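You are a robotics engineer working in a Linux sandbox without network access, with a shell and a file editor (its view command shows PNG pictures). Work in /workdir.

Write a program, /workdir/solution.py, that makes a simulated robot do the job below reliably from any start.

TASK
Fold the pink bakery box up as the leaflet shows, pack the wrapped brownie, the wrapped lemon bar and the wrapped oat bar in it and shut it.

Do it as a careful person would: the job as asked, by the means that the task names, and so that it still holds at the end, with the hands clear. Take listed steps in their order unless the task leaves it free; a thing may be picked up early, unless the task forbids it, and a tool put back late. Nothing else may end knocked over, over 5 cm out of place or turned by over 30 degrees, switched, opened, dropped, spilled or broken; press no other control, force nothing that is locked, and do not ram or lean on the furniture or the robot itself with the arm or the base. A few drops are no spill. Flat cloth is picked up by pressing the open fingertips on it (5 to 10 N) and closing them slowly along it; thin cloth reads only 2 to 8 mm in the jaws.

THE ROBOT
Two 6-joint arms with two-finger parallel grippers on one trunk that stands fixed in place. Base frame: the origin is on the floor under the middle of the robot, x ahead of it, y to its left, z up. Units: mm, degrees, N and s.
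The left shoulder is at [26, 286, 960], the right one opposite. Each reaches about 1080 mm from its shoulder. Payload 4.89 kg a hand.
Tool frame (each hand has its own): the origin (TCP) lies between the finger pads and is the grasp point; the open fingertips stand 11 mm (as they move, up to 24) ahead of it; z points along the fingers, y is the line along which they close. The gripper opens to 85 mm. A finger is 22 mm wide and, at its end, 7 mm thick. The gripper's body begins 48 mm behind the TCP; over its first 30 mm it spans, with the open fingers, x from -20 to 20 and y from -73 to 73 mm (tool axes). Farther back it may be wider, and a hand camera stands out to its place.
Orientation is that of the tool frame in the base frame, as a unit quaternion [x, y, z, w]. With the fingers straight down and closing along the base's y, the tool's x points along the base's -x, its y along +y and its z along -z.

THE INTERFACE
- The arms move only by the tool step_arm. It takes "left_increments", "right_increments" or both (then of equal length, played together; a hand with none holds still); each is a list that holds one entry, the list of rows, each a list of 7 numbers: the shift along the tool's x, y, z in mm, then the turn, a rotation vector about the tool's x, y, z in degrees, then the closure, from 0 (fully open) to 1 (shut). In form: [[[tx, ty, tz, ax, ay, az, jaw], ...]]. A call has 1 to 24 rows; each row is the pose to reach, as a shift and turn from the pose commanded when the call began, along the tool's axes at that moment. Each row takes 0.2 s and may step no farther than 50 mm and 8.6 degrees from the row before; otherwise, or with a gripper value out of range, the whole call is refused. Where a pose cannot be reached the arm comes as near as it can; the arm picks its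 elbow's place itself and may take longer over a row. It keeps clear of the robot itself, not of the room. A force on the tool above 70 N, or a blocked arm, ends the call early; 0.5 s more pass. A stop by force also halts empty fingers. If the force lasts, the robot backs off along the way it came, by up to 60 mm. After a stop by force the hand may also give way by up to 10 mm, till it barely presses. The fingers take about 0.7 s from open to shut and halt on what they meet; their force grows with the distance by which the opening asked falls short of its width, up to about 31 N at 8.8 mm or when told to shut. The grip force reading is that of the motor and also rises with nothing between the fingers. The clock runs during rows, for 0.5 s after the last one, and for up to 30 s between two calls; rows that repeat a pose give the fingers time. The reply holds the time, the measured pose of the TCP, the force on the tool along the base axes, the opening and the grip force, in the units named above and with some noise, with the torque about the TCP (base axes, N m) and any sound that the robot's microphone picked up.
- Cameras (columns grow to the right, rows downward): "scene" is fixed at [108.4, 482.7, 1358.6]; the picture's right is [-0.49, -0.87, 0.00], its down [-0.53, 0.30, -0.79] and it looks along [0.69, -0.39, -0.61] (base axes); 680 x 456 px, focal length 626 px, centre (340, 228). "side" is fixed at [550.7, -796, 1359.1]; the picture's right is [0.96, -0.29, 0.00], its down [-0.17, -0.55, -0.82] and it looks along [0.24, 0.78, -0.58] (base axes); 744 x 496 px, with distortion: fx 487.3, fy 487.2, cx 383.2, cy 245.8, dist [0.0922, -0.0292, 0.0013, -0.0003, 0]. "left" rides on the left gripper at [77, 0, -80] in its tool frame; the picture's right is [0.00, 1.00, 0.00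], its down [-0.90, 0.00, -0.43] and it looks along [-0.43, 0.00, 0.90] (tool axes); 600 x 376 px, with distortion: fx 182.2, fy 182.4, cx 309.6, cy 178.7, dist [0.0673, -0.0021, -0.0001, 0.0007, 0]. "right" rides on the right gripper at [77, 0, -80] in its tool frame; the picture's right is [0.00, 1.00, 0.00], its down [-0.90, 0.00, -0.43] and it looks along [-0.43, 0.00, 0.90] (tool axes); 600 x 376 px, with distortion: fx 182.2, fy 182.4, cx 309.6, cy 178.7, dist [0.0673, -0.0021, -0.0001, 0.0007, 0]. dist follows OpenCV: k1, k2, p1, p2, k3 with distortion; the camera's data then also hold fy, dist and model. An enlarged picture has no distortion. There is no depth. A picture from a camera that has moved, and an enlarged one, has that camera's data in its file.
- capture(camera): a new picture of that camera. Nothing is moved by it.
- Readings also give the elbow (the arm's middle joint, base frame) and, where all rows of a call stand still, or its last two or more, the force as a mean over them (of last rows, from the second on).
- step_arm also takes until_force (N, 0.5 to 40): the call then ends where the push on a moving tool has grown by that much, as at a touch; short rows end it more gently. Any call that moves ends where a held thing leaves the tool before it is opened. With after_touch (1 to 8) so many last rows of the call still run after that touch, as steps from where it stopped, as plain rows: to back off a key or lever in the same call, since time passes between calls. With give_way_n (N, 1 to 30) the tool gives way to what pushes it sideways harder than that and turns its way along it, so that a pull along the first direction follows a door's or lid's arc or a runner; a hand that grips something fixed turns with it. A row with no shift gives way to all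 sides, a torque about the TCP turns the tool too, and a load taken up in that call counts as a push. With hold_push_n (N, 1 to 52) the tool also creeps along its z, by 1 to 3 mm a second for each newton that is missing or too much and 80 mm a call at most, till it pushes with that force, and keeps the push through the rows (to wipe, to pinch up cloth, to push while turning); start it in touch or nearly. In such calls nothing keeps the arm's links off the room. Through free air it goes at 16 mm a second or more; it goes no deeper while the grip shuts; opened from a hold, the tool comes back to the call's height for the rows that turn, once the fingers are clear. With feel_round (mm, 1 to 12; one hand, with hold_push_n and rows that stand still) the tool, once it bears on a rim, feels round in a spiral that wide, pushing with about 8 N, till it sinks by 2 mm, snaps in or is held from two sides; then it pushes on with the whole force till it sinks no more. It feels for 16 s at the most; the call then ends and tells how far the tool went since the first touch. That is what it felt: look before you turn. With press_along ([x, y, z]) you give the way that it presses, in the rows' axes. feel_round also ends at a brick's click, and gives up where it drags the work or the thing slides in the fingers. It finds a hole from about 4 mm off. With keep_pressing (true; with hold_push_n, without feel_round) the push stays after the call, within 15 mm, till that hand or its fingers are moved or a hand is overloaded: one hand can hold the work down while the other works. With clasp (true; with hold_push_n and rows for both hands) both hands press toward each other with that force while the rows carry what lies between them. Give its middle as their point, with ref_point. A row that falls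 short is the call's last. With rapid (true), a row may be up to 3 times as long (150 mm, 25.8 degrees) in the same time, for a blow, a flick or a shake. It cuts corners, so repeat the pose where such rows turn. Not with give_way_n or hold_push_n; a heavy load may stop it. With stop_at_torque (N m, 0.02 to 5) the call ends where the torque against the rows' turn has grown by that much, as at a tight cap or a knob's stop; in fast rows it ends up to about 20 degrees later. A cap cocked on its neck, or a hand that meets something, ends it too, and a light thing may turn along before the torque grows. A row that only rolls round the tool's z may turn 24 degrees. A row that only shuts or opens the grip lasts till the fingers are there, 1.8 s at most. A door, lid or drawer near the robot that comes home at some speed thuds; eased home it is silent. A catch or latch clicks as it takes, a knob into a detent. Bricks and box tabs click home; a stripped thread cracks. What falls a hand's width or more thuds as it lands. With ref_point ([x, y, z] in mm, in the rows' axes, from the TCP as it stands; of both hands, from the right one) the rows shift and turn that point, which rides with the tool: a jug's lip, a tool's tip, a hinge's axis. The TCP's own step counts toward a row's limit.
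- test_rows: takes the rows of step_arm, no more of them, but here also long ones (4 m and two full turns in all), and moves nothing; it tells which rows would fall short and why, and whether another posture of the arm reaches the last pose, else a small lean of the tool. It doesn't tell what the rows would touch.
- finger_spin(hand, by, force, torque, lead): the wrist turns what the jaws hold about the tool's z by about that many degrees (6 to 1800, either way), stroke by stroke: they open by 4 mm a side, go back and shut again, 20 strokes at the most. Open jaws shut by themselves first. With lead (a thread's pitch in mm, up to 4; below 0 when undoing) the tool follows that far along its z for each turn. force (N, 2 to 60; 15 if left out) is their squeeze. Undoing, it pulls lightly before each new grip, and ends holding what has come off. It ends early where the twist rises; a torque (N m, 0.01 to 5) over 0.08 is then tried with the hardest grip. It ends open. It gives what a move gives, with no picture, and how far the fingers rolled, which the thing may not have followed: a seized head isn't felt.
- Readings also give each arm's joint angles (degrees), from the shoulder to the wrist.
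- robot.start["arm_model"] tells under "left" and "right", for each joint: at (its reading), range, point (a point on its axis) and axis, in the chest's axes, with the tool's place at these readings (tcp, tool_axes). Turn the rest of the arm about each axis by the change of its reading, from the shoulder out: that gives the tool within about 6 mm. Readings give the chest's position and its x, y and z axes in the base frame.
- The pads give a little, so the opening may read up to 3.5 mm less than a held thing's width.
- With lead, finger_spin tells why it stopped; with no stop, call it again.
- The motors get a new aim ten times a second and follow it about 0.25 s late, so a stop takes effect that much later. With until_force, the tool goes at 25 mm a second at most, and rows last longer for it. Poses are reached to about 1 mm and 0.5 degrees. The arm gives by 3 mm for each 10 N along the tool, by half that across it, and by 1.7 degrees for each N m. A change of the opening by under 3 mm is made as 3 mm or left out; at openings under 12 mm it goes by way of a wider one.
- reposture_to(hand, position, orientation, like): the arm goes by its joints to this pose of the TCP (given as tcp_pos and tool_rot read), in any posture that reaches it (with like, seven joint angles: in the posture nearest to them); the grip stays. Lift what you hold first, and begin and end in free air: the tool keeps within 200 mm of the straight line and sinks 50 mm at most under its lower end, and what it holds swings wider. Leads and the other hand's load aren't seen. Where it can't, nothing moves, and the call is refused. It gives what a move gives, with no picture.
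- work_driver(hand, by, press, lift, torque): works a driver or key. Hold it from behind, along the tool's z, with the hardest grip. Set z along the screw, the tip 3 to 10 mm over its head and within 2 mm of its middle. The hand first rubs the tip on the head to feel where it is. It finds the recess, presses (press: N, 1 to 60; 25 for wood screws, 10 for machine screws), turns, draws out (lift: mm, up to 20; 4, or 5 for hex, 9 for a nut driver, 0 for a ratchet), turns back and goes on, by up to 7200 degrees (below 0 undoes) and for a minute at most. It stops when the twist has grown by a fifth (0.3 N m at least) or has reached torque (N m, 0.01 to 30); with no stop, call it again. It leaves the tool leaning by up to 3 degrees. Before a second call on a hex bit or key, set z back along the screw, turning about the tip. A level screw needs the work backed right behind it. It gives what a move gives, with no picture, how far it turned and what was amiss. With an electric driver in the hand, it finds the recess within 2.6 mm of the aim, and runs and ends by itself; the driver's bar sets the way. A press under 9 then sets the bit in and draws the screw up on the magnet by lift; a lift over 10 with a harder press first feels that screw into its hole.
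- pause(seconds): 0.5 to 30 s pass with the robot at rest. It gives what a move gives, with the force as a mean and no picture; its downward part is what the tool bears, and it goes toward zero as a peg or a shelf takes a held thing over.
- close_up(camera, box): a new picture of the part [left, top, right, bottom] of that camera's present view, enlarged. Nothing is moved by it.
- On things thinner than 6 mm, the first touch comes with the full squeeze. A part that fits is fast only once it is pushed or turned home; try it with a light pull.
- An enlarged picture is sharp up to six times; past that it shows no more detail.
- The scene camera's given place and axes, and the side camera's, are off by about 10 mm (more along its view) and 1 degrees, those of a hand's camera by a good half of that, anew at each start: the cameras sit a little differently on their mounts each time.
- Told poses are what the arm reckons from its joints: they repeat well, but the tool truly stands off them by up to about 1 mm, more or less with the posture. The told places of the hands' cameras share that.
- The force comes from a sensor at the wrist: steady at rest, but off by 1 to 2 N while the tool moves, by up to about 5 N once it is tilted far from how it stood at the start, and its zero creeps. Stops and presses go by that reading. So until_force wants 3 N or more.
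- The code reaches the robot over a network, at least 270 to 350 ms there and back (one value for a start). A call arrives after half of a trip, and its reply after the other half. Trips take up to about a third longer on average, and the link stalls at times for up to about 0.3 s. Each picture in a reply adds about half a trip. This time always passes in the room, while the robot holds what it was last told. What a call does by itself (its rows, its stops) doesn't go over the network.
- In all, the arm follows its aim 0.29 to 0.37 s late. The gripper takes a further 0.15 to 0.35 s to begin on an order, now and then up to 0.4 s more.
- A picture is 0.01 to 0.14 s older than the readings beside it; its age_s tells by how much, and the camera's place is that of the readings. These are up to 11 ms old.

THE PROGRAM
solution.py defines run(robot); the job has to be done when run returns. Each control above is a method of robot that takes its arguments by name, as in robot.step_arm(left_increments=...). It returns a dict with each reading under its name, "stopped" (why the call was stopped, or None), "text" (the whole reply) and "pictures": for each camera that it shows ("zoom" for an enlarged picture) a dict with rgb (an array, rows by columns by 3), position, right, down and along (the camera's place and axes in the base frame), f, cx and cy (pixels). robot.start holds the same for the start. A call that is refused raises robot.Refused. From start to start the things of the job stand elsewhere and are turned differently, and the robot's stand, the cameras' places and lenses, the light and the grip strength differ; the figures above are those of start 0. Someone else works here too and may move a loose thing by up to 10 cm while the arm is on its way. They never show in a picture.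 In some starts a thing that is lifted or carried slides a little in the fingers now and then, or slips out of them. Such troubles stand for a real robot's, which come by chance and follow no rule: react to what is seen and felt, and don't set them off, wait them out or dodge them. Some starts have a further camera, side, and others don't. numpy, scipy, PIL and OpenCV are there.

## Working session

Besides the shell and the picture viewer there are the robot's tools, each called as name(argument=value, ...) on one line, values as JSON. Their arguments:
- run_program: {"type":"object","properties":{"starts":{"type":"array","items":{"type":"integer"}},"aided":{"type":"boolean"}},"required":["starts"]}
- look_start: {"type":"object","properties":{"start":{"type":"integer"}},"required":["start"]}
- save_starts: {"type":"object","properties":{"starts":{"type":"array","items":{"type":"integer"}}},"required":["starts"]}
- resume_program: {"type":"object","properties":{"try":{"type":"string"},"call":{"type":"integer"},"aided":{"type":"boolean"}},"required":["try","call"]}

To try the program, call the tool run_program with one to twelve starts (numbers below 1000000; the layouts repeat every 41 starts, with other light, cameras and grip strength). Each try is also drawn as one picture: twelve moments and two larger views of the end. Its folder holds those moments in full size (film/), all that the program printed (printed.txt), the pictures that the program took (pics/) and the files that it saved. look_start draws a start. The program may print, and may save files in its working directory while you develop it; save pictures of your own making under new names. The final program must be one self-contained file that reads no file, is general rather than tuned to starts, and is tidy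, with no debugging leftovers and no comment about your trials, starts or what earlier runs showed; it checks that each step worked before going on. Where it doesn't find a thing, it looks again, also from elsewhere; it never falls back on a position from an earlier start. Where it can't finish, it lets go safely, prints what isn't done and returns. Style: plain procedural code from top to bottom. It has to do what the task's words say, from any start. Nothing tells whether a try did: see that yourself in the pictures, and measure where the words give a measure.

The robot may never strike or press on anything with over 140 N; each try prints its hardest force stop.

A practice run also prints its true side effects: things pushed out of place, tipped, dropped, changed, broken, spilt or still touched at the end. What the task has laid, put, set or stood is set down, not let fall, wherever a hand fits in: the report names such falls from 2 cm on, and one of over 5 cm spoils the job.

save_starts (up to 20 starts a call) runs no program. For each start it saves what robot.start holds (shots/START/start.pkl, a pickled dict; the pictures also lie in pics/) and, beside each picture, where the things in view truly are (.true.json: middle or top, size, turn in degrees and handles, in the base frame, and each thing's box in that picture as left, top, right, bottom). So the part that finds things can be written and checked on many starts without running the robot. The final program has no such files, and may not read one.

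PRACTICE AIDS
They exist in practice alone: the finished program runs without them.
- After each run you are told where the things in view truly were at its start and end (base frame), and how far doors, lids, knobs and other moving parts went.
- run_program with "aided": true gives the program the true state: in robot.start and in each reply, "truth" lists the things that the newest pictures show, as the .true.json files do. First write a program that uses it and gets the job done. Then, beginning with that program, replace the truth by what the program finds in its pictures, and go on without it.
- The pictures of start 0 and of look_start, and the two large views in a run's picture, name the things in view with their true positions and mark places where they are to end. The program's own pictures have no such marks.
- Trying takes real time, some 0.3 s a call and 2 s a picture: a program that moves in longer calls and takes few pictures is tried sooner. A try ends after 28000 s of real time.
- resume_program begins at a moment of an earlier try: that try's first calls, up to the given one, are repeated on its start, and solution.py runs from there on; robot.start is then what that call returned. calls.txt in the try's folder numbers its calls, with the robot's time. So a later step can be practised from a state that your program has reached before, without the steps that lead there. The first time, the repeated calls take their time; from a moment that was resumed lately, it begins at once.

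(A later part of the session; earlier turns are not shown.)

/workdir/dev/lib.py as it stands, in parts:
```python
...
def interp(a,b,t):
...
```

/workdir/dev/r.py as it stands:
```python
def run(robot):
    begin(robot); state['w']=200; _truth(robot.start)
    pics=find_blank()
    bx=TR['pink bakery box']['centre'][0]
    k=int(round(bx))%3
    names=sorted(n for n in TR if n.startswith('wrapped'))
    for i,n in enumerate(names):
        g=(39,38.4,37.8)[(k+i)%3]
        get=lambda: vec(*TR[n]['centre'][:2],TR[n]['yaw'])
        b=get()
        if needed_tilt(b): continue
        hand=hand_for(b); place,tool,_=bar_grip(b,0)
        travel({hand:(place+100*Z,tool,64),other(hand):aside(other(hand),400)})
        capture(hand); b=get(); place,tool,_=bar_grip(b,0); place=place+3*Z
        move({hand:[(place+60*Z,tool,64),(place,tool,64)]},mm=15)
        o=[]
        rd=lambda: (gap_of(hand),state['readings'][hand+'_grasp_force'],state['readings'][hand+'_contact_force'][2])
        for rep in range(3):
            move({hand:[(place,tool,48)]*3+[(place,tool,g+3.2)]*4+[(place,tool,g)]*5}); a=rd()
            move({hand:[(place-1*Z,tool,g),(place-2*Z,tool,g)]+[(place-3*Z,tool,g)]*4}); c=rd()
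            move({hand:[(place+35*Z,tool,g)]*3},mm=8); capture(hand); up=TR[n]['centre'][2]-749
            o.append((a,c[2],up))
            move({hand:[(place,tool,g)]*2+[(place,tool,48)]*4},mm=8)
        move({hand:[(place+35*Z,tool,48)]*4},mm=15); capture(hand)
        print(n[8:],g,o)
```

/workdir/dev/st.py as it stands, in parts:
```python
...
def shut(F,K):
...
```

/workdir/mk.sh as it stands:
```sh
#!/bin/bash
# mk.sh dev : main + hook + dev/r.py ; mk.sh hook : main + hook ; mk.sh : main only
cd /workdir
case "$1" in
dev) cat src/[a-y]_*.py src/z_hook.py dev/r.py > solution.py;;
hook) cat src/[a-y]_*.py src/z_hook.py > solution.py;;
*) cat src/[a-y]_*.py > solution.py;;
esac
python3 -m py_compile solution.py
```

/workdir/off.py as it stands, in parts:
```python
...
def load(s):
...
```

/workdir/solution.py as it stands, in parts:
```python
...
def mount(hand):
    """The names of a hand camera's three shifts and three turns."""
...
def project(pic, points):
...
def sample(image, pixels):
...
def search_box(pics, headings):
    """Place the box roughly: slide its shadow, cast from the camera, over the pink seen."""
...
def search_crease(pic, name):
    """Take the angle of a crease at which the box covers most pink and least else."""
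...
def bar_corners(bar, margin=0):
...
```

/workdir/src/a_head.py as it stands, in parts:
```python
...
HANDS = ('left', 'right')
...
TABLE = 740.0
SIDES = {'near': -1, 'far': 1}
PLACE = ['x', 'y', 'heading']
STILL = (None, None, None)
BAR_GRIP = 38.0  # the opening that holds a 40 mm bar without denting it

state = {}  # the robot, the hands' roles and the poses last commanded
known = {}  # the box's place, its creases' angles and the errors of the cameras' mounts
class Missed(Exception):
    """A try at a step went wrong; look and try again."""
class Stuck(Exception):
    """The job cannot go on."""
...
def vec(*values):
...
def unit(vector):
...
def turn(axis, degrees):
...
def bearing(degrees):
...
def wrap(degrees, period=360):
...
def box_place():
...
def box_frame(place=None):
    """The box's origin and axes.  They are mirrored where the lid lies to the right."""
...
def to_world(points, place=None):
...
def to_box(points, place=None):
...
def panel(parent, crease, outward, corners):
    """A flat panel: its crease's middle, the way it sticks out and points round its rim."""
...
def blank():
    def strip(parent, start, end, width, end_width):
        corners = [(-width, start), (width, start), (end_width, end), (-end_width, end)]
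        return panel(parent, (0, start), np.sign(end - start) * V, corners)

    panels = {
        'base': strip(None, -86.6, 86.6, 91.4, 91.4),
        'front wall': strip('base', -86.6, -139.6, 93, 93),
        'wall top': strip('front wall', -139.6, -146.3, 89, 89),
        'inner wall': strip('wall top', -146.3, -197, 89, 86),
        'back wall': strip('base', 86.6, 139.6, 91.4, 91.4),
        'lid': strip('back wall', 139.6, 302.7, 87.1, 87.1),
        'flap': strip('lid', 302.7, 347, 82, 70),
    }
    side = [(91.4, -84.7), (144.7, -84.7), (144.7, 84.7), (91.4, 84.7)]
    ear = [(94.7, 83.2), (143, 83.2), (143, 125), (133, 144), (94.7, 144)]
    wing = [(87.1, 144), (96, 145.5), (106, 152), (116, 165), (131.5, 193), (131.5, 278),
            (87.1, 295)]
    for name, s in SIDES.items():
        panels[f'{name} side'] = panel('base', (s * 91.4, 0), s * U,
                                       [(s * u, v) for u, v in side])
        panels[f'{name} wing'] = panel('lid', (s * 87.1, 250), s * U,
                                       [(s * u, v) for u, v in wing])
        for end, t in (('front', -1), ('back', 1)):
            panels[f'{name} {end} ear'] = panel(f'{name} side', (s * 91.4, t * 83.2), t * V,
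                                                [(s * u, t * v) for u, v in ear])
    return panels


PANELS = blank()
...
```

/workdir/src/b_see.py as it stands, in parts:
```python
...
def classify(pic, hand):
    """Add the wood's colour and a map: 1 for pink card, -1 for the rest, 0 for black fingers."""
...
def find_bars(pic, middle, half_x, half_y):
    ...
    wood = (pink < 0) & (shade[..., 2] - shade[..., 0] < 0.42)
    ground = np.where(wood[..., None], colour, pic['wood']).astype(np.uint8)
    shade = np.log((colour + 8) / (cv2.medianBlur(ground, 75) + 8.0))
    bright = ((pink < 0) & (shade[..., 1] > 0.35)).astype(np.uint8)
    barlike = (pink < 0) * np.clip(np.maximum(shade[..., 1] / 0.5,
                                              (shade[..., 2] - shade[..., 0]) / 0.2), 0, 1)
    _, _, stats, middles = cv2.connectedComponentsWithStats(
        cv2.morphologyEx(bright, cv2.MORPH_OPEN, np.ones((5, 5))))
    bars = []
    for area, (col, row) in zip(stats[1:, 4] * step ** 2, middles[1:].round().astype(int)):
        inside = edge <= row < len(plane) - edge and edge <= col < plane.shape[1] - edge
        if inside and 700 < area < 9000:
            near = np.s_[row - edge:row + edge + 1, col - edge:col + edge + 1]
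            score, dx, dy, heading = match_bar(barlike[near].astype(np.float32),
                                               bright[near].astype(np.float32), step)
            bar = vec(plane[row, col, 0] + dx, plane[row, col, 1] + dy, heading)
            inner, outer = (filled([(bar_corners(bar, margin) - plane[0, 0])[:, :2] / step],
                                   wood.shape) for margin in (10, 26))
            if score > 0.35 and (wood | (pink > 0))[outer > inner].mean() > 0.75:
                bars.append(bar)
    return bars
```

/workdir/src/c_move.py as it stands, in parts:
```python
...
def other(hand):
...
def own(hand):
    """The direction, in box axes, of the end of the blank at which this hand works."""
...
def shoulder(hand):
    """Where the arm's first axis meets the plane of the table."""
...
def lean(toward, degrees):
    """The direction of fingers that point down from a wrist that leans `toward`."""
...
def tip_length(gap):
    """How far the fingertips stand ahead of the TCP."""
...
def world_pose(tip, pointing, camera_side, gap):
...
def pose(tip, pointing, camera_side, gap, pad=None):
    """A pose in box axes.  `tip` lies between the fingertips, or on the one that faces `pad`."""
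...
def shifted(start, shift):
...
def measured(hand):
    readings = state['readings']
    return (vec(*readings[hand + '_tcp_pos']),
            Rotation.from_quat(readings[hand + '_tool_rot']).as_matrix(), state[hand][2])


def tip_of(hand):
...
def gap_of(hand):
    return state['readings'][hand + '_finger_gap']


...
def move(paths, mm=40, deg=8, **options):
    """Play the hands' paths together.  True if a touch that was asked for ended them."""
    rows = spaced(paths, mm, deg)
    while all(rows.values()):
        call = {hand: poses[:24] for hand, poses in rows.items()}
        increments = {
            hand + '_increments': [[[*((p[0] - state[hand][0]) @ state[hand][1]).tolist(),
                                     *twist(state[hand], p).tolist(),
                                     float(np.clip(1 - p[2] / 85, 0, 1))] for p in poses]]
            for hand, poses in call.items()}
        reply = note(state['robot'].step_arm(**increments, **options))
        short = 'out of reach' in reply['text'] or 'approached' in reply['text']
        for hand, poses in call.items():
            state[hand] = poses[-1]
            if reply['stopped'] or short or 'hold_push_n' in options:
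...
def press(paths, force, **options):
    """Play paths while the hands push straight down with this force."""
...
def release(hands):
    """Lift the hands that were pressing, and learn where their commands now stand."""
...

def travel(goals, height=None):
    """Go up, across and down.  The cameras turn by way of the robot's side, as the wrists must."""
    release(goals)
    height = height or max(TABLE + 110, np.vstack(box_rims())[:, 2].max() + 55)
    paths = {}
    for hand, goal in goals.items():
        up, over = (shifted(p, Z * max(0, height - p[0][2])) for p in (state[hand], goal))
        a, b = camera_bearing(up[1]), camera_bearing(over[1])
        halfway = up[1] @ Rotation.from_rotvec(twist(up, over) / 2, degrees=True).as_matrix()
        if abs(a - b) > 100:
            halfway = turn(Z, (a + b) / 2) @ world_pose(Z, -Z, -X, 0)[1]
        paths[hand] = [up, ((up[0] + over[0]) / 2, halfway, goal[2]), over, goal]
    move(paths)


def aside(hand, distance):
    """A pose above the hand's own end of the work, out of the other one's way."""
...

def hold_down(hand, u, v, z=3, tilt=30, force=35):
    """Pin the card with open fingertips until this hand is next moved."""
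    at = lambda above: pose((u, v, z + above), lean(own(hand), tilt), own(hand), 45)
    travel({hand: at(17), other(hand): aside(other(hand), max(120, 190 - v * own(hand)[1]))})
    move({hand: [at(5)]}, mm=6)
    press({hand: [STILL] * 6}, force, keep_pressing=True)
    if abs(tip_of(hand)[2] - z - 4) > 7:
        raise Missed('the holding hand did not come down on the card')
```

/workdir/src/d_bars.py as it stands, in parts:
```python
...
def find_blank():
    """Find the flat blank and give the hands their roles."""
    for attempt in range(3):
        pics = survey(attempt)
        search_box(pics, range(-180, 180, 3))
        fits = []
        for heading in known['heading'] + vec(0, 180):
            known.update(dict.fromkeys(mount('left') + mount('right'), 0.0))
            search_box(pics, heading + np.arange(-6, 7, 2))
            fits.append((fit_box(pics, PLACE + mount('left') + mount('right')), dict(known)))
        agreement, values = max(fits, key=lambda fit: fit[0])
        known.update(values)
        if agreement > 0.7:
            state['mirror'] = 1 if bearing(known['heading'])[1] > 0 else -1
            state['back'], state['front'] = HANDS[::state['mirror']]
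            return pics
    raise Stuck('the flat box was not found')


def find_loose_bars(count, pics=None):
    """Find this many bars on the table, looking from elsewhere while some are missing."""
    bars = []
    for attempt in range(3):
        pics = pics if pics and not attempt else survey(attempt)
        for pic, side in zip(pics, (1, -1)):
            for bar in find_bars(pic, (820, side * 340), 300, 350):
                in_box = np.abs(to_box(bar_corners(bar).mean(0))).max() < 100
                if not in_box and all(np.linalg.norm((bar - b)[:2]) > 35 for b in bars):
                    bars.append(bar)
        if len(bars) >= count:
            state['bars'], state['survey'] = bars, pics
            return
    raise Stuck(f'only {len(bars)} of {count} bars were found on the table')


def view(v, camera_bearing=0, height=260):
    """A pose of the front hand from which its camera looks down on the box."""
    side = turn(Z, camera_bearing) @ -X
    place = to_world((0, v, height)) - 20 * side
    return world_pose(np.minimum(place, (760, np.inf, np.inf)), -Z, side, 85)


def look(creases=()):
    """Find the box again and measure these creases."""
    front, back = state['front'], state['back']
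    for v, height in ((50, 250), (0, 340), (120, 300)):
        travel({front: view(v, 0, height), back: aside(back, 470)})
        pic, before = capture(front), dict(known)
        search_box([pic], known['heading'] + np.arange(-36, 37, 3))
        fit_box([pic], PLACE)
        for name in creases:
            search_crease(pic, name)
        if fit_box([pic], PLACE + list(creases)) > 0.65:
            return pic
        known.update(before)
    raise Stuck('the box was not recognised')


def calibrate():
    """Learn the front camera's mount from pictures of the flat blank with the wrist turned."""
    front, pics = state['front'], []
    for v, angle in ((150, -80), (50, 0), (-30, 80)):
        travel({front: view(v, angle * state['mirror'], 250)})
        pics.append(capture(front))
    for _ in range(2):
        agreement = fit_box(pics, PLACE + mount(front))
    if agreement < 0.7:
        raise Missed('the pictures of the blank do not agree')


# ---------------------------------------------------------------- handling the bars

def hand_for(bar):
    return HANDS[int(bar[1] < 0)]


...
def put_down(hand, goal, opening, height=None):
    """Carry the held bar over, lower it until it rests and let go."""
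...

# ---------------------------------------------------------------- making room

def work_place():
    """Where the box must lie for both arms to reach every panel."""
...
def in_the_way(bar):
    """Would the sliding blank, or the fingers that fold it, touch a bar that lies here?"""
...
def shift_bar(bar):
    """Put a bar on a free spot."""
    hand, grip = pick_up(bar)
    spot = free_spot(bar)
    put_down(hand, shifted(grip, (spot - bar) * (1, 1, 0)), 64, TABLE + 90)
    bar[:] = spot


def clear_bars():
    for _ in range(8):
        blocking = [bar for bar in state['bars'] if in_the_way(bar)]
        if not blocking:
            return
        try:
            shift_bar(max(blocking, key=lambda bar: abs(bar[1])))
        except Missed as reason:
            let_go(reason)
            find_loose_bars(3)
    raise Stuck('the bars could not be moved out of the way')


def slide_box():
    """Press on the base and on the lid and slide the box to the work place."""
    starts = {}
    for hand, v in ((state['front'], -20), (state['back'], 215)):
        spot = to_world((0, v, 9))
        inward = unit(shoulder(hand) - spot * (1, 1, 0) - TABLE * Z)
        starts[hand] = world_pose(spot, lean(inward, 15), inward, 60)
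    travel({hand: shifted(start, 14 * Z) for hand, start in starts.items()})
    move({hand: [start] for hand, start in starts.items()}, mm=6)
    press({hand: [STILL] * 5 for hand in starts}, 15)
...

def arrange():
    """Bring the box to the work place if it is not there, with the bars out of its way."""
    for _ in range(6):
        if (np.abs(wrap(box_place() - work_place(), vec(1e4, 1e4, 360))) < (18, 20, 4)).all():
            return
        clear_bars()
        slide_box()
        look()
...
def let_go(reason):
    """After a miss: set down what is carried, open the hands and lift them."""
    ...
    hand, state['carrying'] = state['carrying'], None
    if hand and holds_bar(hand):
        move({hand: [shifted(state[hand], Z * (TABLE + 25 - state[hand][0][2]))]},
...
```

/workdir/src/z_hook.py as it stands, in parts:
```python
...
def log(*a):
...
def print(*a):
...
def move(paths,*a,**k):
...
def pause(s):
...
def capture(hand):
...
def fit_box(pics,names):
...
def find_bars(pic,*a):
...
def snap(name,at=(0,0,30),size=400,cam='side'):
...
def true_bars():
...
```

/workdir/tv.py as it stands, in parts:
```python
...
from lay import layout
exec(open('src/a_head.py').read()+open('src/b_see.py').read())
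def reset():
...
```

```bash
cd /workdir; python3 - <<'E'
import re
def sub(f,a,b,n=1):
    s=open(f).read(); assert a in s,(f,a); open(f,'w').write(s.replace(a,b,n))
sub('src/a_head.py',"BAR_GRIP = 38.0  # the opening that holds a 40 mm bar without denting it",
"BAR_GRIPS = (38.6, 37.4, 36.3)  # openings for a soft 40 mm bar, the gentlest first")
sub('src/a_head.py',"""        panels[f'{name} side'] = panel('base', (s * 91.4, 0), s * U,""","""        panels[f'{name} side'] = panel('base', (s * 91.4, -25), s * U,""")
sub('src/a_head.py',"(s * 87.1, 250)","(s * 87.1, 245)")
s=open('src/c_move.py').read()
s=s[:s.index('def hold_down')]+'''def pin(hand, u, v, z=3, tilt=30, force=35):
    """Hold the card down with open fingertips until this hand is next moved."""
    at = lambda above: pose((u, v, z + above), lean(own(hand), tilt), own(hand), 45)
    raised = max(0, v - 86.6) * np.tan(np.radians(np.clip(known['back wall'], 0, 50)))
    travel({hand: at(17 + raised)})
    move({hand: [at(5)]}, mm=8)
    press({hand: [STILL] * 6}, force, keep_pressing=True)
    if abs(tip_of(hand)[2] - z - 4) > 7:
        raise Missed('the holding hand did not come down on the card')


def hold_down(hand, u, v, **how):
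    """Move the other hand out of the way, then pin the card."""
    travel({other(hand): aside(other(hand), max(120, 190 - v * own(hand)[1]))})
    pin(hand, u, v, **how)


'''
open('src/c_move.py','w').write(s)

s=open('src/d_bars.py').read()
a=s.index('def view('); b=s.index('# ---------------------------------------------------------------- making room')
s=s[:a]+'''def view(v, camera_bearing=0, height=260):
    """A pose from which a hand's camera looks down on the box."""
    side = turn(Z, camera_bearing) @ -X
    place = to_world((0, v, height)) - 20 * side
    return world_pose(np.clip(place, (600, -300, 0), (760, 300, np.inf)), -Z, side, 85)


def look(creases=()):
    """Find the box again and measure these creases."""
    front, back = state['front'], state['back']
    for v, height in ((50, 250), (0, 340), (120, 300)):
        travel({front: view(v, 0, height), back: aside(back, 470)})
        pic, before = capture(front), dict(known)
        search_box([pic], known['heading'] + np.arange(-36, 37, 3))
        fit_box([pic], PLACE)
        for name in creases:
            search_crease(pic, name)
        if fit_box([pic], PLACE + list(creases)) > 0.65:
            return pic
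        known.update(before)
    raise Stuck('the box was not recognised')


def calibrate(pics):
    """Learn the cameras' mounts from more pictures of the flat blank, with the wrists turned."""
    for hand in HANDS:
        for v, angle in ((150, -75), (50, 0), (-30, 75)):
            travel({hand: view(v, angle * state['mirror'], 250),
                    other(hand): aside(other(hand), 520)})
            pics = pics + [capture(hand)]
    for _ in range(2):
        agreement = fit_box(pics, PLACE + mount('left') + mount('right'))
    return agreement > 0.7


# ---------------------------------------------------------------- handling the bars

def hand_for(bar):
    return HANDS[int(bar[1] < 0)]


def bar_grip(bar, tilt=0, gap=64, above=0):
    """The hand round a bar's middle, leaning along the bar toward its own shoulder."""
    along = bearing(bar[2])
    inward = along * np.sign(along @ (shoulder(hand_for(bar)) - vec(*bar[:2], TABLE)))
    tip = vec(*bar[:2], TABLE + 5 + 11 * np.sin(np.radians(tilt)) + above)
    return world_pose(tip, lean(inward, tilt), -along * np.sign(along[0]), 40)[:2] + (gap,)


def needed_tilt(bar):
    """The least lean at which the arm reaches a bar."""
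    def stretch(tilt):
        place, tool, _ = bar_grip(bar, tilt)
        return np.linalg.norm((place - 220 * tool[:, 2] - shoulder(hand_for(bar)))[:2])

    tilts = (0, 10, 20, 30)
    return next((tilt for tilt in tilts if stretch(tilt) < 905), min(tilts, key=stretch))


def hover_over(bar, hand):
    """Come down over a bar in two stages, looking at each whether it still lies there."""
    above = 115
    for _ in range(6):
        travel({hand: bar_grip(bar, needed_tilt(bar), 85, above)},
               TABLE + 60 if above < 100 else None)
        seen = find_bars(capture(hand), bar, 130, 130)
        seen = [b for b in seen if not in_box(b)
                and all(np.linalg.norm((b - o)[:2]) > 30 for o in state['bars'] if o is not bar)]
        if not seen and above > 100:
            break
        nearest = min(seen, key=lambda b: np.linalg.norm((b - bar)[:2]), default=bar)
        agrees = seen and (np.abs(wrap(nearest - bar, vec(1e4, 1e4, 180))) < above / 5).all()
        bar[:] = nearest
        if agrees and above < 100:
            return
        above = 40 if agrees else 115
    raise Missed('a bar was not where it had been seen')


def holds_bar(hand, tilt):
    """Is a bar's white band seen between the pads?"""
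    pic, (place, tool, _) = capture(hand), measured(hand)
    along = unit(tool[:, 0] * (1, 1, 0))
    top = place + tool[:, 2] * tip_length(40) + (13 - 11 * np.sin(np.radians(tilt))) * Z
    x, y = np.meshgrid(np.arange(-9, 4), np.arange(-13, 14))
    patch = sample(pic['smooth'], project(pic, top + x[..., None] * along
                                          + y[..., None] * tool[:, 1]))
    red, green, blue = np.log((np.median(patch, axis=(0, 1)) + 8) / (pic['wood'] + 8))
    return green > 0.05 and blue - red > 0.28


def pick_up(bar):
    """Grip a bar as lightly as will lift it.  Gives the hand and its pose at the grip."""
    hand = hand_for(bar)
    travel({other(hand): aside(other(hand), 330)})
    for opening in BAR_GRIPS:
        hover_over(bar, hand)
        at = lambda gap, above=0: bar_grip(bar, needed_tilt(bar), gap, above)
        move({hand: [at(66, 22)]}, mm=10)
        if move({hand: [at(66, 2)]}, mm=3, until_force=3.5):
            raise Missed('a finger came down on something')
        move({hand: [at(52)] * 2 + [at(46)] * 2 + [at(opening + 3.2)] * 3 + [at(opening)] * 5})
        state['carrying'] = hand
        move({hand: [at(opening, 42)] * 2}, mm=7)
        if holds_bar(hand, needed_tilt(bar)):
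            return hand, at(opening)
        set_down(hand, at(opening, 20), 60)
    raise Missed('a bar was not picked up')


def set_down(hand, goal, opening):
    """Lower the held bar until it rests, let go and lift the hand."""
    move({hand: [goal]}, mm=3, until_force=3.5)
    move({hand: [(None, None, opening)] * 4})
    state['carrying'] = None
    move({hand: [shifted(state[hand], 75 * Z)]}, mm=25)


def carry(hand, goal, height):
    travel({hand: shifted(goal, 70 * Z)}, height, mm=25, deg=6)
    move({hand: [shifted(goal, 22 * Z)]}, mm=12)


'''+s[b:]
s=s.replace('''    put_down(hand, shifted(grip, (spot - bar) * (1, 1, 0)), 64, TABLE + 90)
''','''    goal = shifted(grip, (spot - bar) * (1, 1, 0))
    carry(hand, goal, None if np.linalg.norm(spot - bar) > 150 else TABLE + 90)
    set_down(hand, goal, 60)
''')
s=s.replace("blocking = [bar for bar in state['bars'] if in_the_way(bar)]","blocking = [bar for bar in state['bars'] if in_the_way(bar) or needed_tilt(bar)]")
s=s.replace('''                in_box = np.abs(to_box(bar_corners(bar).mean(0))).max() < 100
                if not in_box and all''','''                if not in_box(bar) and all''')
s=s.replace('''def find_loose_bars(''','''def in_box(bar):
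    return np.abs(to_box(vec(*bar[:2], TABLE))).max() < 100


def find_loose_bars(''')
s=s.replace('''            state['back'], state['front'] = HANDS[::state['mirror']]
            return pics
''','''            state['back'], state['front'] = HANDS[::state['mirror']]
            if calibrate(pics):
                return pics
''')
s=s.replace("if agreement > 0.7:\n            state['mirror']","if agreement > 0.5:\n            state['mirror']")
s=s.replace('''def arrange():
    """Bring the box to the work place if it is not there, with the bars out of its way."""
    for _ in range(6):
        if (np.abs(wrap(box_place() - work_place(), vec(1e4, 1e4, 360))) < (18, 20, 4)).all():
            return
        clear_bars()
''','''def arrange(slack=(35, 40, 8)):
    """Bring the box to the work place if it is not there, with the bars out of its way."""
    for _ in range(6):
        clear_bars()
        if (np.abs(wrap(box_place() - work_place(), vec(1e4, 1e4, 360))) < slack).all():
            return
''')
s=s.replace("((state['front'], -20), (state['back'], 215))","((state['front'], 0), (state['back'], 225))")
s=s.replace("    if hand and holds_bar(hand):","    if hand:")
s=s.replace("            find_loose_bars(3)\n","            find_loose_bars(len(state['bars']))\n")
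open('src/d_bars.py','w').write(s)
sub('src/c_move.py',"def travel(goals, height=None):","def travel(goals, height=None, **pace):")
sub('src/c_move.py',"    move(paths)\n","    move(paths, **pace)\n")
sub('src/c_move.py',"""    paths = {}
    for hand, goal in goals.items():
""","""    paths = {}
    for hand, goal in goals.items():
""")
E
cat > src/e_fold.py <<'E'
# ---------------------------------------------------------------- folding

def arc(hinge, out, radius, angle):
    """A point on the outer face of a panel that is raised by this angle."""
    cos, sin, _ = bearing(angle)
    return hinge + (out * cos + Z * sin) * radius + (out * sin - Z * cos) * 1.5


def behind(hinge, out, length, angle, overlap=10):
    """Where a fingertip must be for its pad to push a raised panel on."""
    if angle < 84:
        tip = arc(hinge, out, length, angle) + lean(out, 6) * overlap
    else:
        tip = arc(hinge, out, length - overlap, angle)
    return np.maximum(tip, (-np.inf, -np.inf, 2.5))


def pad_pose(tip, out, camera_side, gap=45):
    """The outer finger's tip at this point, its pad facing the crease."""
    return pose(tip, lean(out, 6), camera_side, gap, -out)


def pry(hand, hinge, out, length, camera_side, load=6, end=50):
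    """Feel for a flat panel's edge, press a pad on it and lift it, so that it stays ajar."""
    at = lambda tip: pad_pose(tip, out, camera_side)
    edge = hinge + out * length - 1.5 * Z
    travel({hand: at(edge + 8 * out + 8 * Z)})
    move({hand: [at(edge + 8 * out - 2.5 * Z)]}, mm=1.5, until_force=3.5)
    floor = (tip_of(hand)[2] - 2) * Z
    move({hand: [at(edge + 8 * out + floor)]})
    if floor[2] > 2.2 or not move({hand: [at(edge - 7 * out + floor)]}, mm=1.2, until_force=4):
        raise Missed("the card's edge was not felt")
    hinge = hinge + floor + out * ((tip_of(hand) - edge) @ out + 22.5)
    path = [at(arc(hinge, out, length - load, angle)) for angle in np.arange(0, end + 1, 2.5)]
    move({hand: path[:1] * 2 + path + [at(arc(hinge, out, length + 10, end))]}, mm=2.5)


def get_behind(hand, name, camera_side):
    """Bring a pad behind a panel.  Gives the pose that pushes it to an angle."""
    hinge, out = PANELS[name]['crease'], PANELS[name]['out']
    length = ((PANELS[name]['rim'] - hinge) @ out).max()
    at = lambda angle, away=0, gap=None: pad_pose(
        behind(hinge, out, length, angle) + out * away, out, camera_side,
        gap or np.interp(angle, (60, 110), (45, 25)))
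    if known[name] < 13:
        pry(hand, hinge, out, length, camera_side)
        known[name] = 20
        move({hand: [shifted(at(19, 16), 45 * Z)]}, mm=20)
    else:
        travel({hand: shifted(at(known[name] - 2, 16, 45), 45 * Z)})
    move({hand: [at(known[name] - 2, 16, 45), at(known[name] - 2, 10, 45)]}, mm=15)
    return at


def overfold(hand, name, camera_side, end, seconds):
    """Push a panel well past upright and hold it, so that it springs back to about upright."""
    at = get_behind(hand, name, camera_side)
    angles = [*np.arange(known[name], end - 10, 5), *np.arange(end - 10, end + 1, 2)]
    move({hand: [at(angle) for angle in angles]}, mm=12)
    known[name] = 82
    pause(seconds)
    clear = at(85, 20, 50)
    move({hand: [at(angle) for angle in np.arange(end, 85, -12)]
          + [clear, shifted(clear, 55 * Z)]}, mm=20)


def fold_sides():
    for side, s in SIDES.items():
        if known[f'{side} side'] < 72:
            hold_down(state['back'], -20 * s, 30)
            overfold(state['front'], f'{side} side', -V, 142, 10)


def twist_ear(hand, name):
    """Take an ear between the fingers like a fork and twist it in about its crease."""
    hinge, out = PANELS[name]['crease'] + 31.5 * Z, PANELS[name]['out']
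    s = np.sign(hinge[0])

    def at(angle, gap, shift=0):
        cos, sin, _ = bearing(angle)
        along = out * cos - s * U * sin
        return pose(hinge + 45 * along + shift, -Z, s * along, gap)

    travel({hand: at(0, 45, 9 * s * U)})
    move({hand: [at(0, 7, 9 * s * U)] * 4 + [at(a, 7) for a in np.linspace(0, 150, 21)]}, mm=7)
    pause(4)
    move({hand: [at(a, 7) for a in np.linspace(150, 90, 9)] + [at(90, 0)] * 4})
    if gap_of(hand) < 1.2:
        raise Missed(f'the {name} was not between the fingers')
    known[name] = 87
    move({hand: [at(90, 24)] * 4 + [at(90, 24, 70 * Z)]}, mm=20)


def fold_ears():
    for end, holder, v in (('front', state['back'], 45), ('back', state['front'], -15)):
        ears = [f'{side} {end} ear' for side in SIDES if not known[f'{side} {end} ear']]
        if ears:
            hold_down(holder, 0, v if end == 'front' else -115)
        for name in ears:
            twist_ear(other(holder), name)


def raise_front_wall(hand):
    """Lift the front's three panels together, to break their creases."""
    hinge = PANELS['front wall']['crease']
    if known['front wall'] + known['wall top'] < 13:
        pry(hand, vec(0, -142, 1.5), -V, 54, -U, load=4, end=55)
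    else:
        travel({hand: pad_pose(vec(0, -210, 75), -V, -U)})
    at = lambda angle, away=0: pad_pose(
        np.maximum(arc(hinge, -V, 105, angle) + lean(-V, 6) * 16 - away * V, (-999, -999, 3)),
        -V, -U)
    move({hand: [shifted(at(10, 16), 70 * Z), at(10, 16)]}, mm=20)
    move({hand: [at(angle) for angle in np.arange(10, 96, 5)]})
    move({hand: [at(angle) for angle in np.arange(90, 34, -8)]
          + [at(35, 15), shifted(at(35, 15), 70 * Z)]}, mm=20)


def roll_front_wall(hand):
    """Stand the wall up with the inner finger's back, then roll the inner wall over and down."""
    hinge = PANELS['front wall']['crease']
    at = lambda tip, gap: pose(tip, -Z, -U, gap, -V)
    path = [arc(hinge, -V, 109.4, angle) - 14 * Z - 9 * V for angle in np.arange(35, 91, 5)]
    travel({hand: at(path[0] - 8 * V, 56)}, TABLE + 130)
    path = [at(tip, 56) for tip in path]
    for angle in np.arange(5, 181, 5):
        (cos, sin, _), (half_cos, half_sin, _) = bearing(angle), bearing(angle / 2)
        v = -86.6 + 6.7 * half_sin + 38 * sin - 1.5 * cos - 6 * max(0, cos)
        z = 54.5 + 6.7 * half_cos + 38 * cos + 1.5 * sin
        gap = v + 89 + np.interp(angle, (90, 125), (12, 0)) if angle > 90 else 56
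        path.append(at(vec(0, v, z), gap))
    move({hand: path})


def lock_front_wall(front, back):
    """Press the wall's top down and pinch the wall, till its two tabs click into the base."""
    astride = lambda gap: pose((-35, -83.3, 18), lean(-U, 25), -U, gap)
    on_top = lambda z: pose((48, -82, z), lean(V, 10), V, 0)
    move({front: [pose((0, -83.3, 19), -Z, -U, 15)] * 4 + [astride(15)]}, mm=5, deg=4)
    travel({back: on_top(75)})
    if not move({back: [on_top(48)]}, mm=2, until_force=5):
        raise Missed('the front wall is not up')
    clicks = state['clicks']
    for force in (24, 32, 40):
        press({back: [STILL] * 12}, force, keep_pressing=True)
        move({front: [astride(0)] * 7})
        move({front: [astride(28)] * 6})
        if state['clicks'] >= clicks + 2:
            break
        move({front: [astride(15)] * 4})
    release([back])
    move({front: [astride(28)] * 3 + [shifted(astride(28), -70 * astride(28)[1][:, 2])]}, mm=20)


def fold_front():
    front, back = state['front'], state['back']
    hold_down(back, 0, 20)
    raise_front_wall(front)
    roll_front_wall(front)
    known.update(dict.fromkeys(('front wall', 'wall top', 'inner wall'), 90))
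    lock_front_wall(front, back)
    known.update(dict.fromkeys(('near side', 'far side'), 89))


def crease_back_wall():
    """Stand the back wall up with the lid, then lay both back to get at the lid's flaps."""
    front, back = state['front'], state['back']
    hinge, flap = PANELS['back wall']['crease'], PANELS['flap']['crease']
    hold_down(front, 0, 185)
    at = get_behind(back, 'flap', -U)
    move({back: [at(angle) for angle in np.arange(20, 46, 5)]}, mm=12)
    pin(front, 0, 0)
    path = [pad_pose(behind(hinge + turn(U, angle) @ (flap - hinge), V, 44.3,
                            angle + np.interp(angle, (30, 70), (45, 27)), 14), V, -U, 55)
            for angle in np.arange(2, 91, 2.5)]
    move({back: path})
    pause(1)
    move({back: path[:9:-2] + [shifted(path[10], 25 * box_frame()[1] @ V)]})
    known['back wall'] = 40
    pin(back, 0, 230, force=15)
    pause(6)
    known['back wall'] = 10


def fold_wings():
    wings = [f'{side} wing' for side in SIDES if known[f'{side} wing'] < 75]
    hold_down(state['front'], 0, 185)
    for name in wings:
        overfold(state['back'], name, V, 166, 8)


def fold_flap():
    """Fold the flap, then lift the lid by it.  The flap stays springy, to hold the lid shut."""
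    front, back = state['front'], state['back']
    hinge, flap = PANELS['back wall']['crease'], PANELS['flap']['crease']

    def pinch(lift, angle, gap, away=0):
        along = turn(U, lift + angle) @ V
        tip = hinge + turn(U, lift) @ (flap - hinge) + along * (22 + away)
        return pose(tip, -along, -U, gap)

    hold_down(front, 0, 185)
    at = get_behind(back, 'flap', -U)
    move({back: [at(angle) for angle in np.arange(known['flap'], 106, 5)] + [at(105)]}, mm=12)
    move({back: [pinch(0, 90, 10)] * 2 + [pinch(0, 90, 0)] * 4}, mm=5)
    known['flap'] = 55
    if gap_of(back) < 1.2:
        raise Missed('the flap was not between the fingers')
    pin(front, 0, 0)
    move({back: [pinch(lift, 90 - lift / 2, 0) for lift in np.arange(3, 61, 3)]})
    pause(2)
    move({back: [pinch(lift, 60, 0) for lift in np.arange(60, 27, -4)]
          + [pinch(28, 60, 60)] * 5 + [pinch(28, 60, 60, 50)]}, mm=20)
    known['back wall'] = 25


E
cat > src/f_pack.py <<'E'
# ---------------------------------------------------------------- packing and shutting

def bar_lies_at(pic, u):
    """Is the pink floor covered where a bar should lie?"""
    across, along = np.meshgrid(np.arange(-10, 11, 2), np.arange(-32, 33, 2))
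    points = to_world(np.dstack([u + across, along, np.full(along.shape, 21)]))
    return sample(pic['pink'], project(pic, points)).mean() < -0.5


def pack_bar(u):
    """Lay a bar on the box's floor at this distance from its middle, pointing at the lid."""
    bar = min(state['bars'], key=lambda bar: np.linalg.norm(bar[:2] - box_place()[:2]))
    hand, grip = pick_up(bar)
    state['bars'] = [b for b in state['bars'] if b is not bar]
    goal = pose((u, 0, 8), -Z, own(hand), 40)[:2] + (grip[2],)
    travel({other(hand): aside(other(hand), 470)})
    carry(hand, goal, None)
    set_down(hand, goal, 46)


def spread_bars():
    """Open the fingers between the two packed bars, to make room for the third."""
    at = lambda z, gap: pose((0, 0, z), -Z, -V, gap)
    hand = state['front']
    travel({hand: at(32, 0)})
    if move({hand: [at(9, 0)]}, mm=3, until_force=3.5):
        raise Missed('there is no gap between the packed bars')
    move({hand: [at(9, gap) for gap in np.linspace(7, 57, 11)] + [at(9, 57)] * 3
          + [at(9, 48)] * 3 + [at(80, 48)]}, mm=25)


def pack():
    for u in (33, -33, 0):
        for _ in range(4):
            count = len(state['bars'])
            try:
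                if u == 0:
                    spread_bars()
                pack_bar(u)
            except Missed as reason:
                let_go(reason)
            if bar_lies_at(look(['back wall']), u):
                break
            find_loose_bars(count)
            arrange()
        else:
            raise Stuck('a bar could not be laid in the box')


def shut_lid():
    """The back hand brings the lid up and over; the front hand guides the flap in."""
    front, back = state['front'], state['back']
    hinge, top = PANELS['back wall']['crease'], vec(0, 86.6, 54.5)

    def push(hinge, radius, angle, clearance, tilt, gap):
        tip = arc(hinge, V, radius, angle) + arc(0, V, 0, angle) / 1.5 * clearance
        return pose(tip, lean(V, tilt), -U, gap, V)

    def raising(angle):
        return push(hinge, np.interp(angle, (45, 90), (193, 135)), angle, 5, 45, 0)

    def closing(angle):
        v = arc(top, V, 80, 90 + angle)[1]
        room = min(1, (88.3 + np.interp(angle, (45, 62), (8, 0)) - v) / 85)
        return push(top, 80, 90 + angle, np.interp(angle, (0, 45), (4, -0.5)),
                    min(45, np.degrees(np.arccos(room))), 85)

    guiding = lean(-V, 12)
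    guide = lambda tip: pose(tip, guiding, -V, 0)
    flap = top + turn(U, 90 + 65) @ (163.1 * V)
    sweep = [guide(arc(flap, V, 44.3, 155 + angle) + 14 * guiding - 11 * turn(U, 12) @ V)
             for angle in np.arange(40, 101, 5)]

    hold_down(front, 0, -75, z=58, tilt=45, force=20)
    start = max(6, known['back wall'] - 10)
    travel({back: pose(arc(hinge, V, 250, start), lean(V, 45), -U, 0)})
    move({back: [raising(angle) for angle in np.arange(start, 90, 6)] + [raising(90)]
          + [closing(0)] * 3 + [closing(angle) for angle in np.arange(5, 56, 5)]}, mm=15)
    known.update({'back wall': 90, 'lid': 50})
    release([front])
    waiting = shifted(sweep[0], -25 * box_frame()[1] @ V)
    move({front: [shifted(state[front], -40 * box_frame()[1] @ V), waiting]})
    move({back: [closing(angle) for angle in np.arange(58, 71, 3)]})
    move({front: sweep + [guide((0, -84, 62)), guide((0, -84, 55.5))]}, mm=6)
    move({back: [closing(angle) for angle in np.arange(71, 83.1, 1.5)]})
    move({front: [guide((0, -92, 66)), guide((0, -110, 90))]}, mm=10)
    move({back: [closing(angle) for angle in np.arange(84, 93.1, 1.5)]})
    known.update({'lid': 90, 'flap': 90})
    on_lid = lambda z: pose((0, -52, z), lean(-V, 20), -V, 0)
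    move({front: [on_lid(90), on_lid(72)]}, mm=15)
    move({front: [on_lid(55)]}, mm=2)
    pause(10)
    move({hand: [shifted(state[hand], 6 * Z)] for hand in HANDS}, mm=2)
    move({hand: [shifted(state[hand], 70 * Z)] for hand in HANDS}, mm=20)


E
cat > src/y_run.py <<'E'
# ---------------------------------------------------------------- the job

def begin(robot):
    state.update(robot=robot, readings=dict(robot.start), mirror=1, clicks=0, carrying=None,
                 pressing=set())
    known.update(dict.fromkeys([*PANELS, *mount('left'), *mount('right')], 0.0))
    known.update(zip(PLACE, work_place()))
    for hand in HANDS:
        state[hand] = None, None, gap_of(hand)
        state[hand] = measured(hand)


def fold(step, least, measure=True):
    """Repeat a step until the named creases are seen to stand at their least angles."""
    for _ in range(3):
        arrange()
        try:
            step()
        except Missed as reason:
            let_go(reason)
        look(list(least) if measure else [])
        if all(known[name] >= angle for name, angle in least.items()):
            return
    raise Stuck(f"{', '.join(least)}: not folded")


def job():
    find_loose_bars(3, find_blank())
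    arrange((18, 20, 4))
    fold(fold_sides, {'near side': 72, 'far side': 72})
    fold(fold_ears, {name: 60 for name in PANELS if name.endswith('ear')}, measure=False)
    fold(fold_front, {'front wall': 80})
    fold(crease_back_wall, {'back wall': -10, 'flap': -10})
    fold(fold_wings, {'back wall': -10, 'near wing': 75, 'far wing': 75})
    fold(fold_flap, {'back wall': 12, 'flap': 35})
    pack()
    fold(shut_lid, {'lid': 84})


def run(robot):
    begin(robot)
    try:
        job()
    except (Stuck, Missed, robot.Refused) as reason:
        let_go(reason)
E
cat >> src/z_hook.py <<'E'
def _wrapstage(name):
    f=globals()[name]
    def g(*a,**k):
        log(f"=== {name} at call {state['robot']._n} t={state['readings']['time']:.0f}")
        pickle.dump((dict(known),{k:v for k,v in state.items() if k not in('robot','survey','last','readings','cams')}),open(f"st{state['robot']._n}.pkl",'wb'))
        try: return f(*a,**k)
        finally:
            try: snap(name,(0,60,30),560,'side' if 'side' in state['robot'].start.get('pictures',{}) else 'scene')
            except Exception as e: log('snap failed',e)
    globals()[name]=g
for _n in 'fold_sides fold_ears fold_front crease_back_wall fold_wings fold_flap pack shut_lid'.split(): _wrapstage(_n)
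_holds=holds_bar
def holds_bar(*a):
    r=_holds(*a); log('holds',r); true_bars(); return r
E
./mk.sh hook; grep -n "BAR_GRIP\b" solution.py; wc -l solution.py
```

```text
1255 solution.py
```

```bash
cd /workdir; cat > mock.py <<'E'
import glob,pickle,sys,numpy as np
src=''.join(open(f).read() for f in sorted(glob.glob('src/[a-y]_*.py')))
exec(src)
class Mock:
    class Refused(Exception): pass
    def __init__(s):
        s.start=pickle.load(open('shots/14/start.pkl','rb')); s.t=0; s.n=0
        s.p={h:(vec(*s.start[h+'_tcp_pos']),Rotation.from_quat(s.start[h+'_tool_rot']).as_matrix(),85.) for h in HANDS}
    def rep(s,stop=None):
        r={'time':s.t,'stopped':stop,'text':stop or ''}
        for h in HANDS:
            r[h+'_tcp_pos']=s.p[h][0]; r[h+'_tool_rot']=Rotation.from_matrix(s.p[h][1]).as_quat(); r[h+'_finger_gap']=max(3,s.p[h][2]); r[h+'_contact_force']=[0,0,0]
        return r
    def pause(s,seconds): s.t+=seconds+.4; return s.rep()
    def step_arm(s,**k):
        s.n+=1
        for h in HANDS:
            if h+'_increments' in k:
                rows=np.array(k[h+'_increments'][0]); assert len(rows)<=24
                d=np.diff(np.vstack([np.zeros(7),rows]),axis=0); assert np.linalg.norm(d[:,:3],axis=1).max()<=50
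                R=Rotation.from_rotvec(np.vstack([np.zeros(3),rows[:,3:6]]),degrees=True)
                assert np.degrees((R[:-1].inv()*R[1:]).magnitude()).max()<=8.6
                p,T,g=s.p[h]; r=rows[len(rows)*2//3] if 'until_force' in k and TOUCH[0] else rows[-1]
                s.p[h]=(p+T@r[:3],T@Rotation.from_rotvec(r[3:6],degrees=True).as_matrix(),85*(1-r[6])); n=len(rows)
        s.t+=n*.2+.9
        return s.rep('touch as was asked' if 'until_force' in k and TOUCH[0] else None)
TOUCH=[True]
for m in (1,-1):
    rb=Mock(); begin(rb); state['mirror']=m; state['back'],state['front']=HANDS[::m]; known.update(zip(PLACE,work_place()))
    def hover_over(bar,hand): travel({hand:bar_grip(bar,0,85,40)})
    def holds_bar(*a): return True
    state['bars']=[vec(700,450,20),vec(700,-450,50),vec(800,-400,100)]
    for f in (fold_sides,fold_ears,fold_front,crease_back_wall,fold_wings,fold_flap,lambda:pack_bar(33),spread_bars,shut_lid):
        t,n=rb.t,rb.n; TOUCH[0]=f.__name__ not in('<lambda>','spread_bars')
        f(); travel({state['front']: view(50, 0, 250), state['back']: aside(state['back'], 470)})
        print(f.__name__,round(rb.t-t),rb.n-n,end='; ')
    print()
E
python3 mock.py; cat > /tmp/h3.py <<'E'
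import pickle,glob,numpy as np,time
exec(''.join(open(f).read() for f in sorted(glob.glob('src/[a-y]_*.py'))))
for f in sorted(glob.glob('runs/027_*/c07.pkl')+glob.glob('runs/027_*/c12.pkl')+glob.glob('runs/027_*/c17.pkl')):
    p,hand,kn,mir,truth,w=pickle.load(open(f,'rb')); known.update(kn); state['mirror']=mir
    T=[vec(*t['centre'][:2],t['yaw']) for t in truth if t['name'].startswith('wrapped')]
    b=min(T,key=lambda t:np.linalg.norm(t[:2]-p['position'][:2]))
    t=time.time(); s=find_bars(classify(p,hand),b,130,130)
    print(f,b,[np.round(wrap(x-b,vec(1e4,1e4,180))) for x in s],round(time.time()-t,2))
E
python3 /tmp/h3.py
```

```text
fold_sides 109 33; fold_ears 119 33; fold_front 101 35; crease_back_wall 78 25; fold_wings 98 28; fold_flap 48 16; <lambda> 38 14; spread_bars 16 4; shut_lid 66 19; 
fold_sides 109 33; fold_ears 119 33; fold_front 101 35; crease_back_wall 78 25; fold_wings 98 28; fold_flap 48 16; <lambda> 37 14; spread_bars 16 4; shut_lid 66 19; 
runs/027_start3/c07.pkl [ 747. -397.   -3.] [array([ 6.,  0., -1.])] 0.19
runs/027_start3/c12.pkl [ 904. -330.  -84.] [array([2., 0., 0.])] 0.14
runs/027_start3/c17.pkl [814. 406. -46.] [array([-2., -4.,  0.])] 0.13
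runs/027_start35/c07.pkl [ 684. -414.  164.] [] 0.13
runs/027_start35/c12.pkl [ 823. -406.  100.] [array([ 6.,  2., -2.])] 0.13
runs/027_start35/c17.pkl [883. 229. 131.] [array([ 2., -2.,  1.])] 0.13
runs/027_start4/c07.pkl [ 665. -305.   13.] [] 0.13
runs/027_start4/c12.pkl [ 805. -415.  -99.] [array([ 2., -6., -1.])] 0.13
runs/027_start4/c17.pkl [ 856.  369. -151.] [array([ 2., -8., -1.])] 0.13
```

```bash
cd /workdir; cat > /tmp/h4.py <<'E'
import pickle,glob,numpy as np,time
from PIL import Image
src=''.join(open(f).read() for f in sorted(glob.glob('src/[a-y]_*.py')))
src=src.replace("            if score > 0.35","            print('cand',area,round(score,2),(wood | (pink > 0))[outer > inner].mean()); \n            if score > 0.35").replace("    bars = []\n    for area","    bars = []; Image.fromarray(np.hstack([colour.astype(np.uint8),np.dstack([bright*255]*3),np.dstack([(barlike*255).astype(np.uint8)]*3)])).resize((1400,466)).save('/tmp/m.png')\n    for area")
exec(src)
for f in ['runs/027_start3/c07.pkl','runs/027_start4/c07.pkl']:
    p,hand,kn,mir,truth,w=pickle.load(open(f,'rb')); known.update(kn); state['mirror']=mir
    T=[vec(*t['centre'][:2],t['yaw']) for t in truth if t['name'].startswith('wrapped')]
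    b=min(T,key=lambda t:np.linalg.norm(t[:2]-p['position'][:2]))
    s=find_bars(classify(p,hand),b,130,130); print(s)
E
python3 /tmp/h4.py
```

```text
cand 3012 0.44 0.5810185185185185
cand 1520 0.78 0.7649796393251891
cand 2332 0.42 0.5162037037037037
[array([ 753., -397.,  176.])]
cand 2532 0.43 0.4550359712230216
cand 1432 0.63 0.7414841849148418
[]
```

View /tmp/m.png

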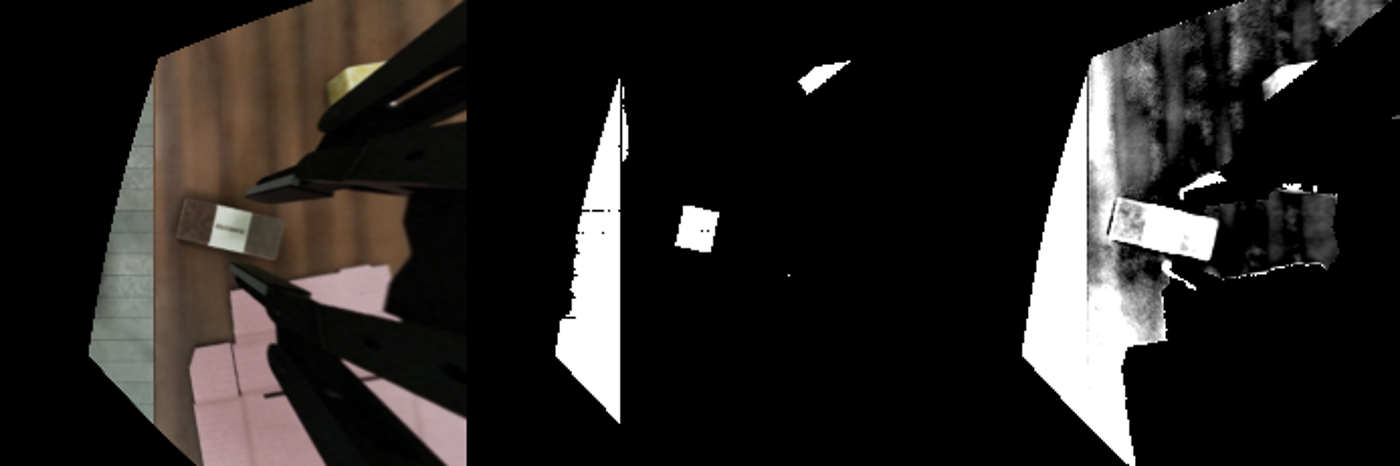

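```bash
cd /workdir; python3 - <<'E'
s=open('src/b_see.py').read()
a="""            if score > 0.35 and (wood | (pink > 0))[outer > inner].mean() > 0.75:
"""
b="""            ring = outer > inner
            hidden, foreign = (pink == 0)[ring].mean(), ((pink < 0) & ~wood)[ring].mean()
            if score > 0.35 and hidden < 0.35 and foreign < 0.2:
"""
assert a in s; open('src/b_see.py','w').write(s.replace(a,b))
E
cat > tb.py <<'E'
import pickle,glob,numpy as np,time,sys
exec(''.join(open(f).read() for f in sorted(glob.glob('src/[a-y]_*.py'))))
for run in sorted(glob.glob(sys.argv[1])):
  o=''
  for f in sorted(glob.glob(run+'/c*.pkl')):
    p,hand,kn,mir,truth,w=pickle.load(open(f,'rb')); known.update(kn); state['mirror']=mir
    if not truth: continue
    T=[vec(*t['centre'][:2],t['yaw']) for t in truth if t['name'].startswith('wrapped') and t['centre'][2]<751]
    if not T: continue
    pic=classify(p,hand)
    if p['position'][2]>1150:
        side=1 if hand=='left' else -1; s=find_bars(pic,(820, side * 340), 300, 350); want=[t for t in T if t[1]*side>0]
    elif 'pick_up' in w or 'hover_over' in w or 'run' in w and p['position'][2]>870:
        b=min(T,key=lambda t:np.linalg.norm(t[:2]-p['position'][:2])); s=find_bars(pic,b,130,130); want=[b]
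    else: continue
    miss=[t for t in want if not any(np.linalg.norm((x-t)[:2])<20 for x in s)]
    false=[x for x in s if not any(np.linalg.norm((x-t)[:2])<20 for t in T)]
    o+=f" {f[-6:-4]}"+(f"MISS{miss}" if miss else '')+(f"FALSE{np.round(false)}" if false else '')
  print(run,o)
E
python3 tb.py 'runs/02[567]_*'; ./mk.sh hook
```

```text
runs/025_start12  01 02 03 04 05 09MISS[array([693., 353., -61.])] 10 11MISS[array([ 706., -486., -118.])] 12
runs/025_start31  01 02MISS[array([ 866., -200.,   79.])]FALSE[[ 888. -188.   82.]] 03 04 05 08MISS[array([ 783., -322.,   16.])] 09 10MISS[array([749., 462., 140.])] 11
runs/025_start35  01 02MISS[array([ 824., -406.,  100.])]FALSE[[ 844. -398.   98.]] 03 04 05 06 07 08 09 10 11 12 13 14 15 16 17 18 19 20 21 22 23 24 25 26 27 28 29
runs/025_start7  01 02 03 04 05 07 09 10MISS[array([ 759., -451.,  151.])] 11 12MISS[array([927., 314.,  22.])] 13
runs/026_start1  01 02
runs/026_start2  01 02
runs/026_start3  01 02
runs/026_start35  01 02MISS[array([ 824., -406.,  100.])]FALSE[[ 844. -398.   98.]]
runs/027_start3  01 02 03 04MISS[array([ 904., -330.,  -84.])]FALSE[[ 778. -408.  108.]] 05MISS[array([ 904., -330.,  -84.])]FALSE[[ 776. -410.  108.]] 06MISS[array([ 904., -330.,  -84.])]FALSE[[ 774. -408.  108.]] 07 08 09MISS[array([ 747., -397.,   -3.])]FALSE[[ 761. -427.   68.]] 10MISS[array([ 747., -397.,   -3.])]FALSE[[ 749. -423.  100.]] 11MISS[array([ 747., -397.,   -3.])]FALSE[[ 751. -423.  100.]] 12 13 14MISS[array([ 904., -330.,  -84.])] 15MISS[array([ 904., -330.,  -84.])] 16MISS[array([ 904., -330.,  -84.])] 17
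runs/027_start35  01 02MISS[array([ 824., -406.,  100.])]FALSE[[ 844. -398.   98.]] 03 04MISS[array([ 684., -414.,  164.])] 05MISS[array([ 684., -414.,  164.])] 06MISS[array([ 684., -414.,  164.])] 07MISS[array([ 684., -414.,  164.])] 08 09 10 11 12 13 14MISS[array([ 823., -406.,  100.])] 15MISS[array([ 823., -406.,  100.])] 16MISS[array([ 823., -406.,  100.])] 17
runs/027_start4  01 02 03 04MISS[array([ 805., -415.,  -99.])] 05MISS[array([ 805., -415.,  -99.])] 06MISS[array([ 805., -415.,  -99.])] 07 08 09MISS[array([ 665., -305.,   13.])] 10MISS[array([ 665., -305.,   13.])] 11MISS[array([ 665., -305.,   13.])] 12 13 14MISS[array([ 665., -305.,   13.])] 15MISS[array([ 665., -305.,   13.])] 16MISS[array([ 665., -305.,   13.])] 17
```

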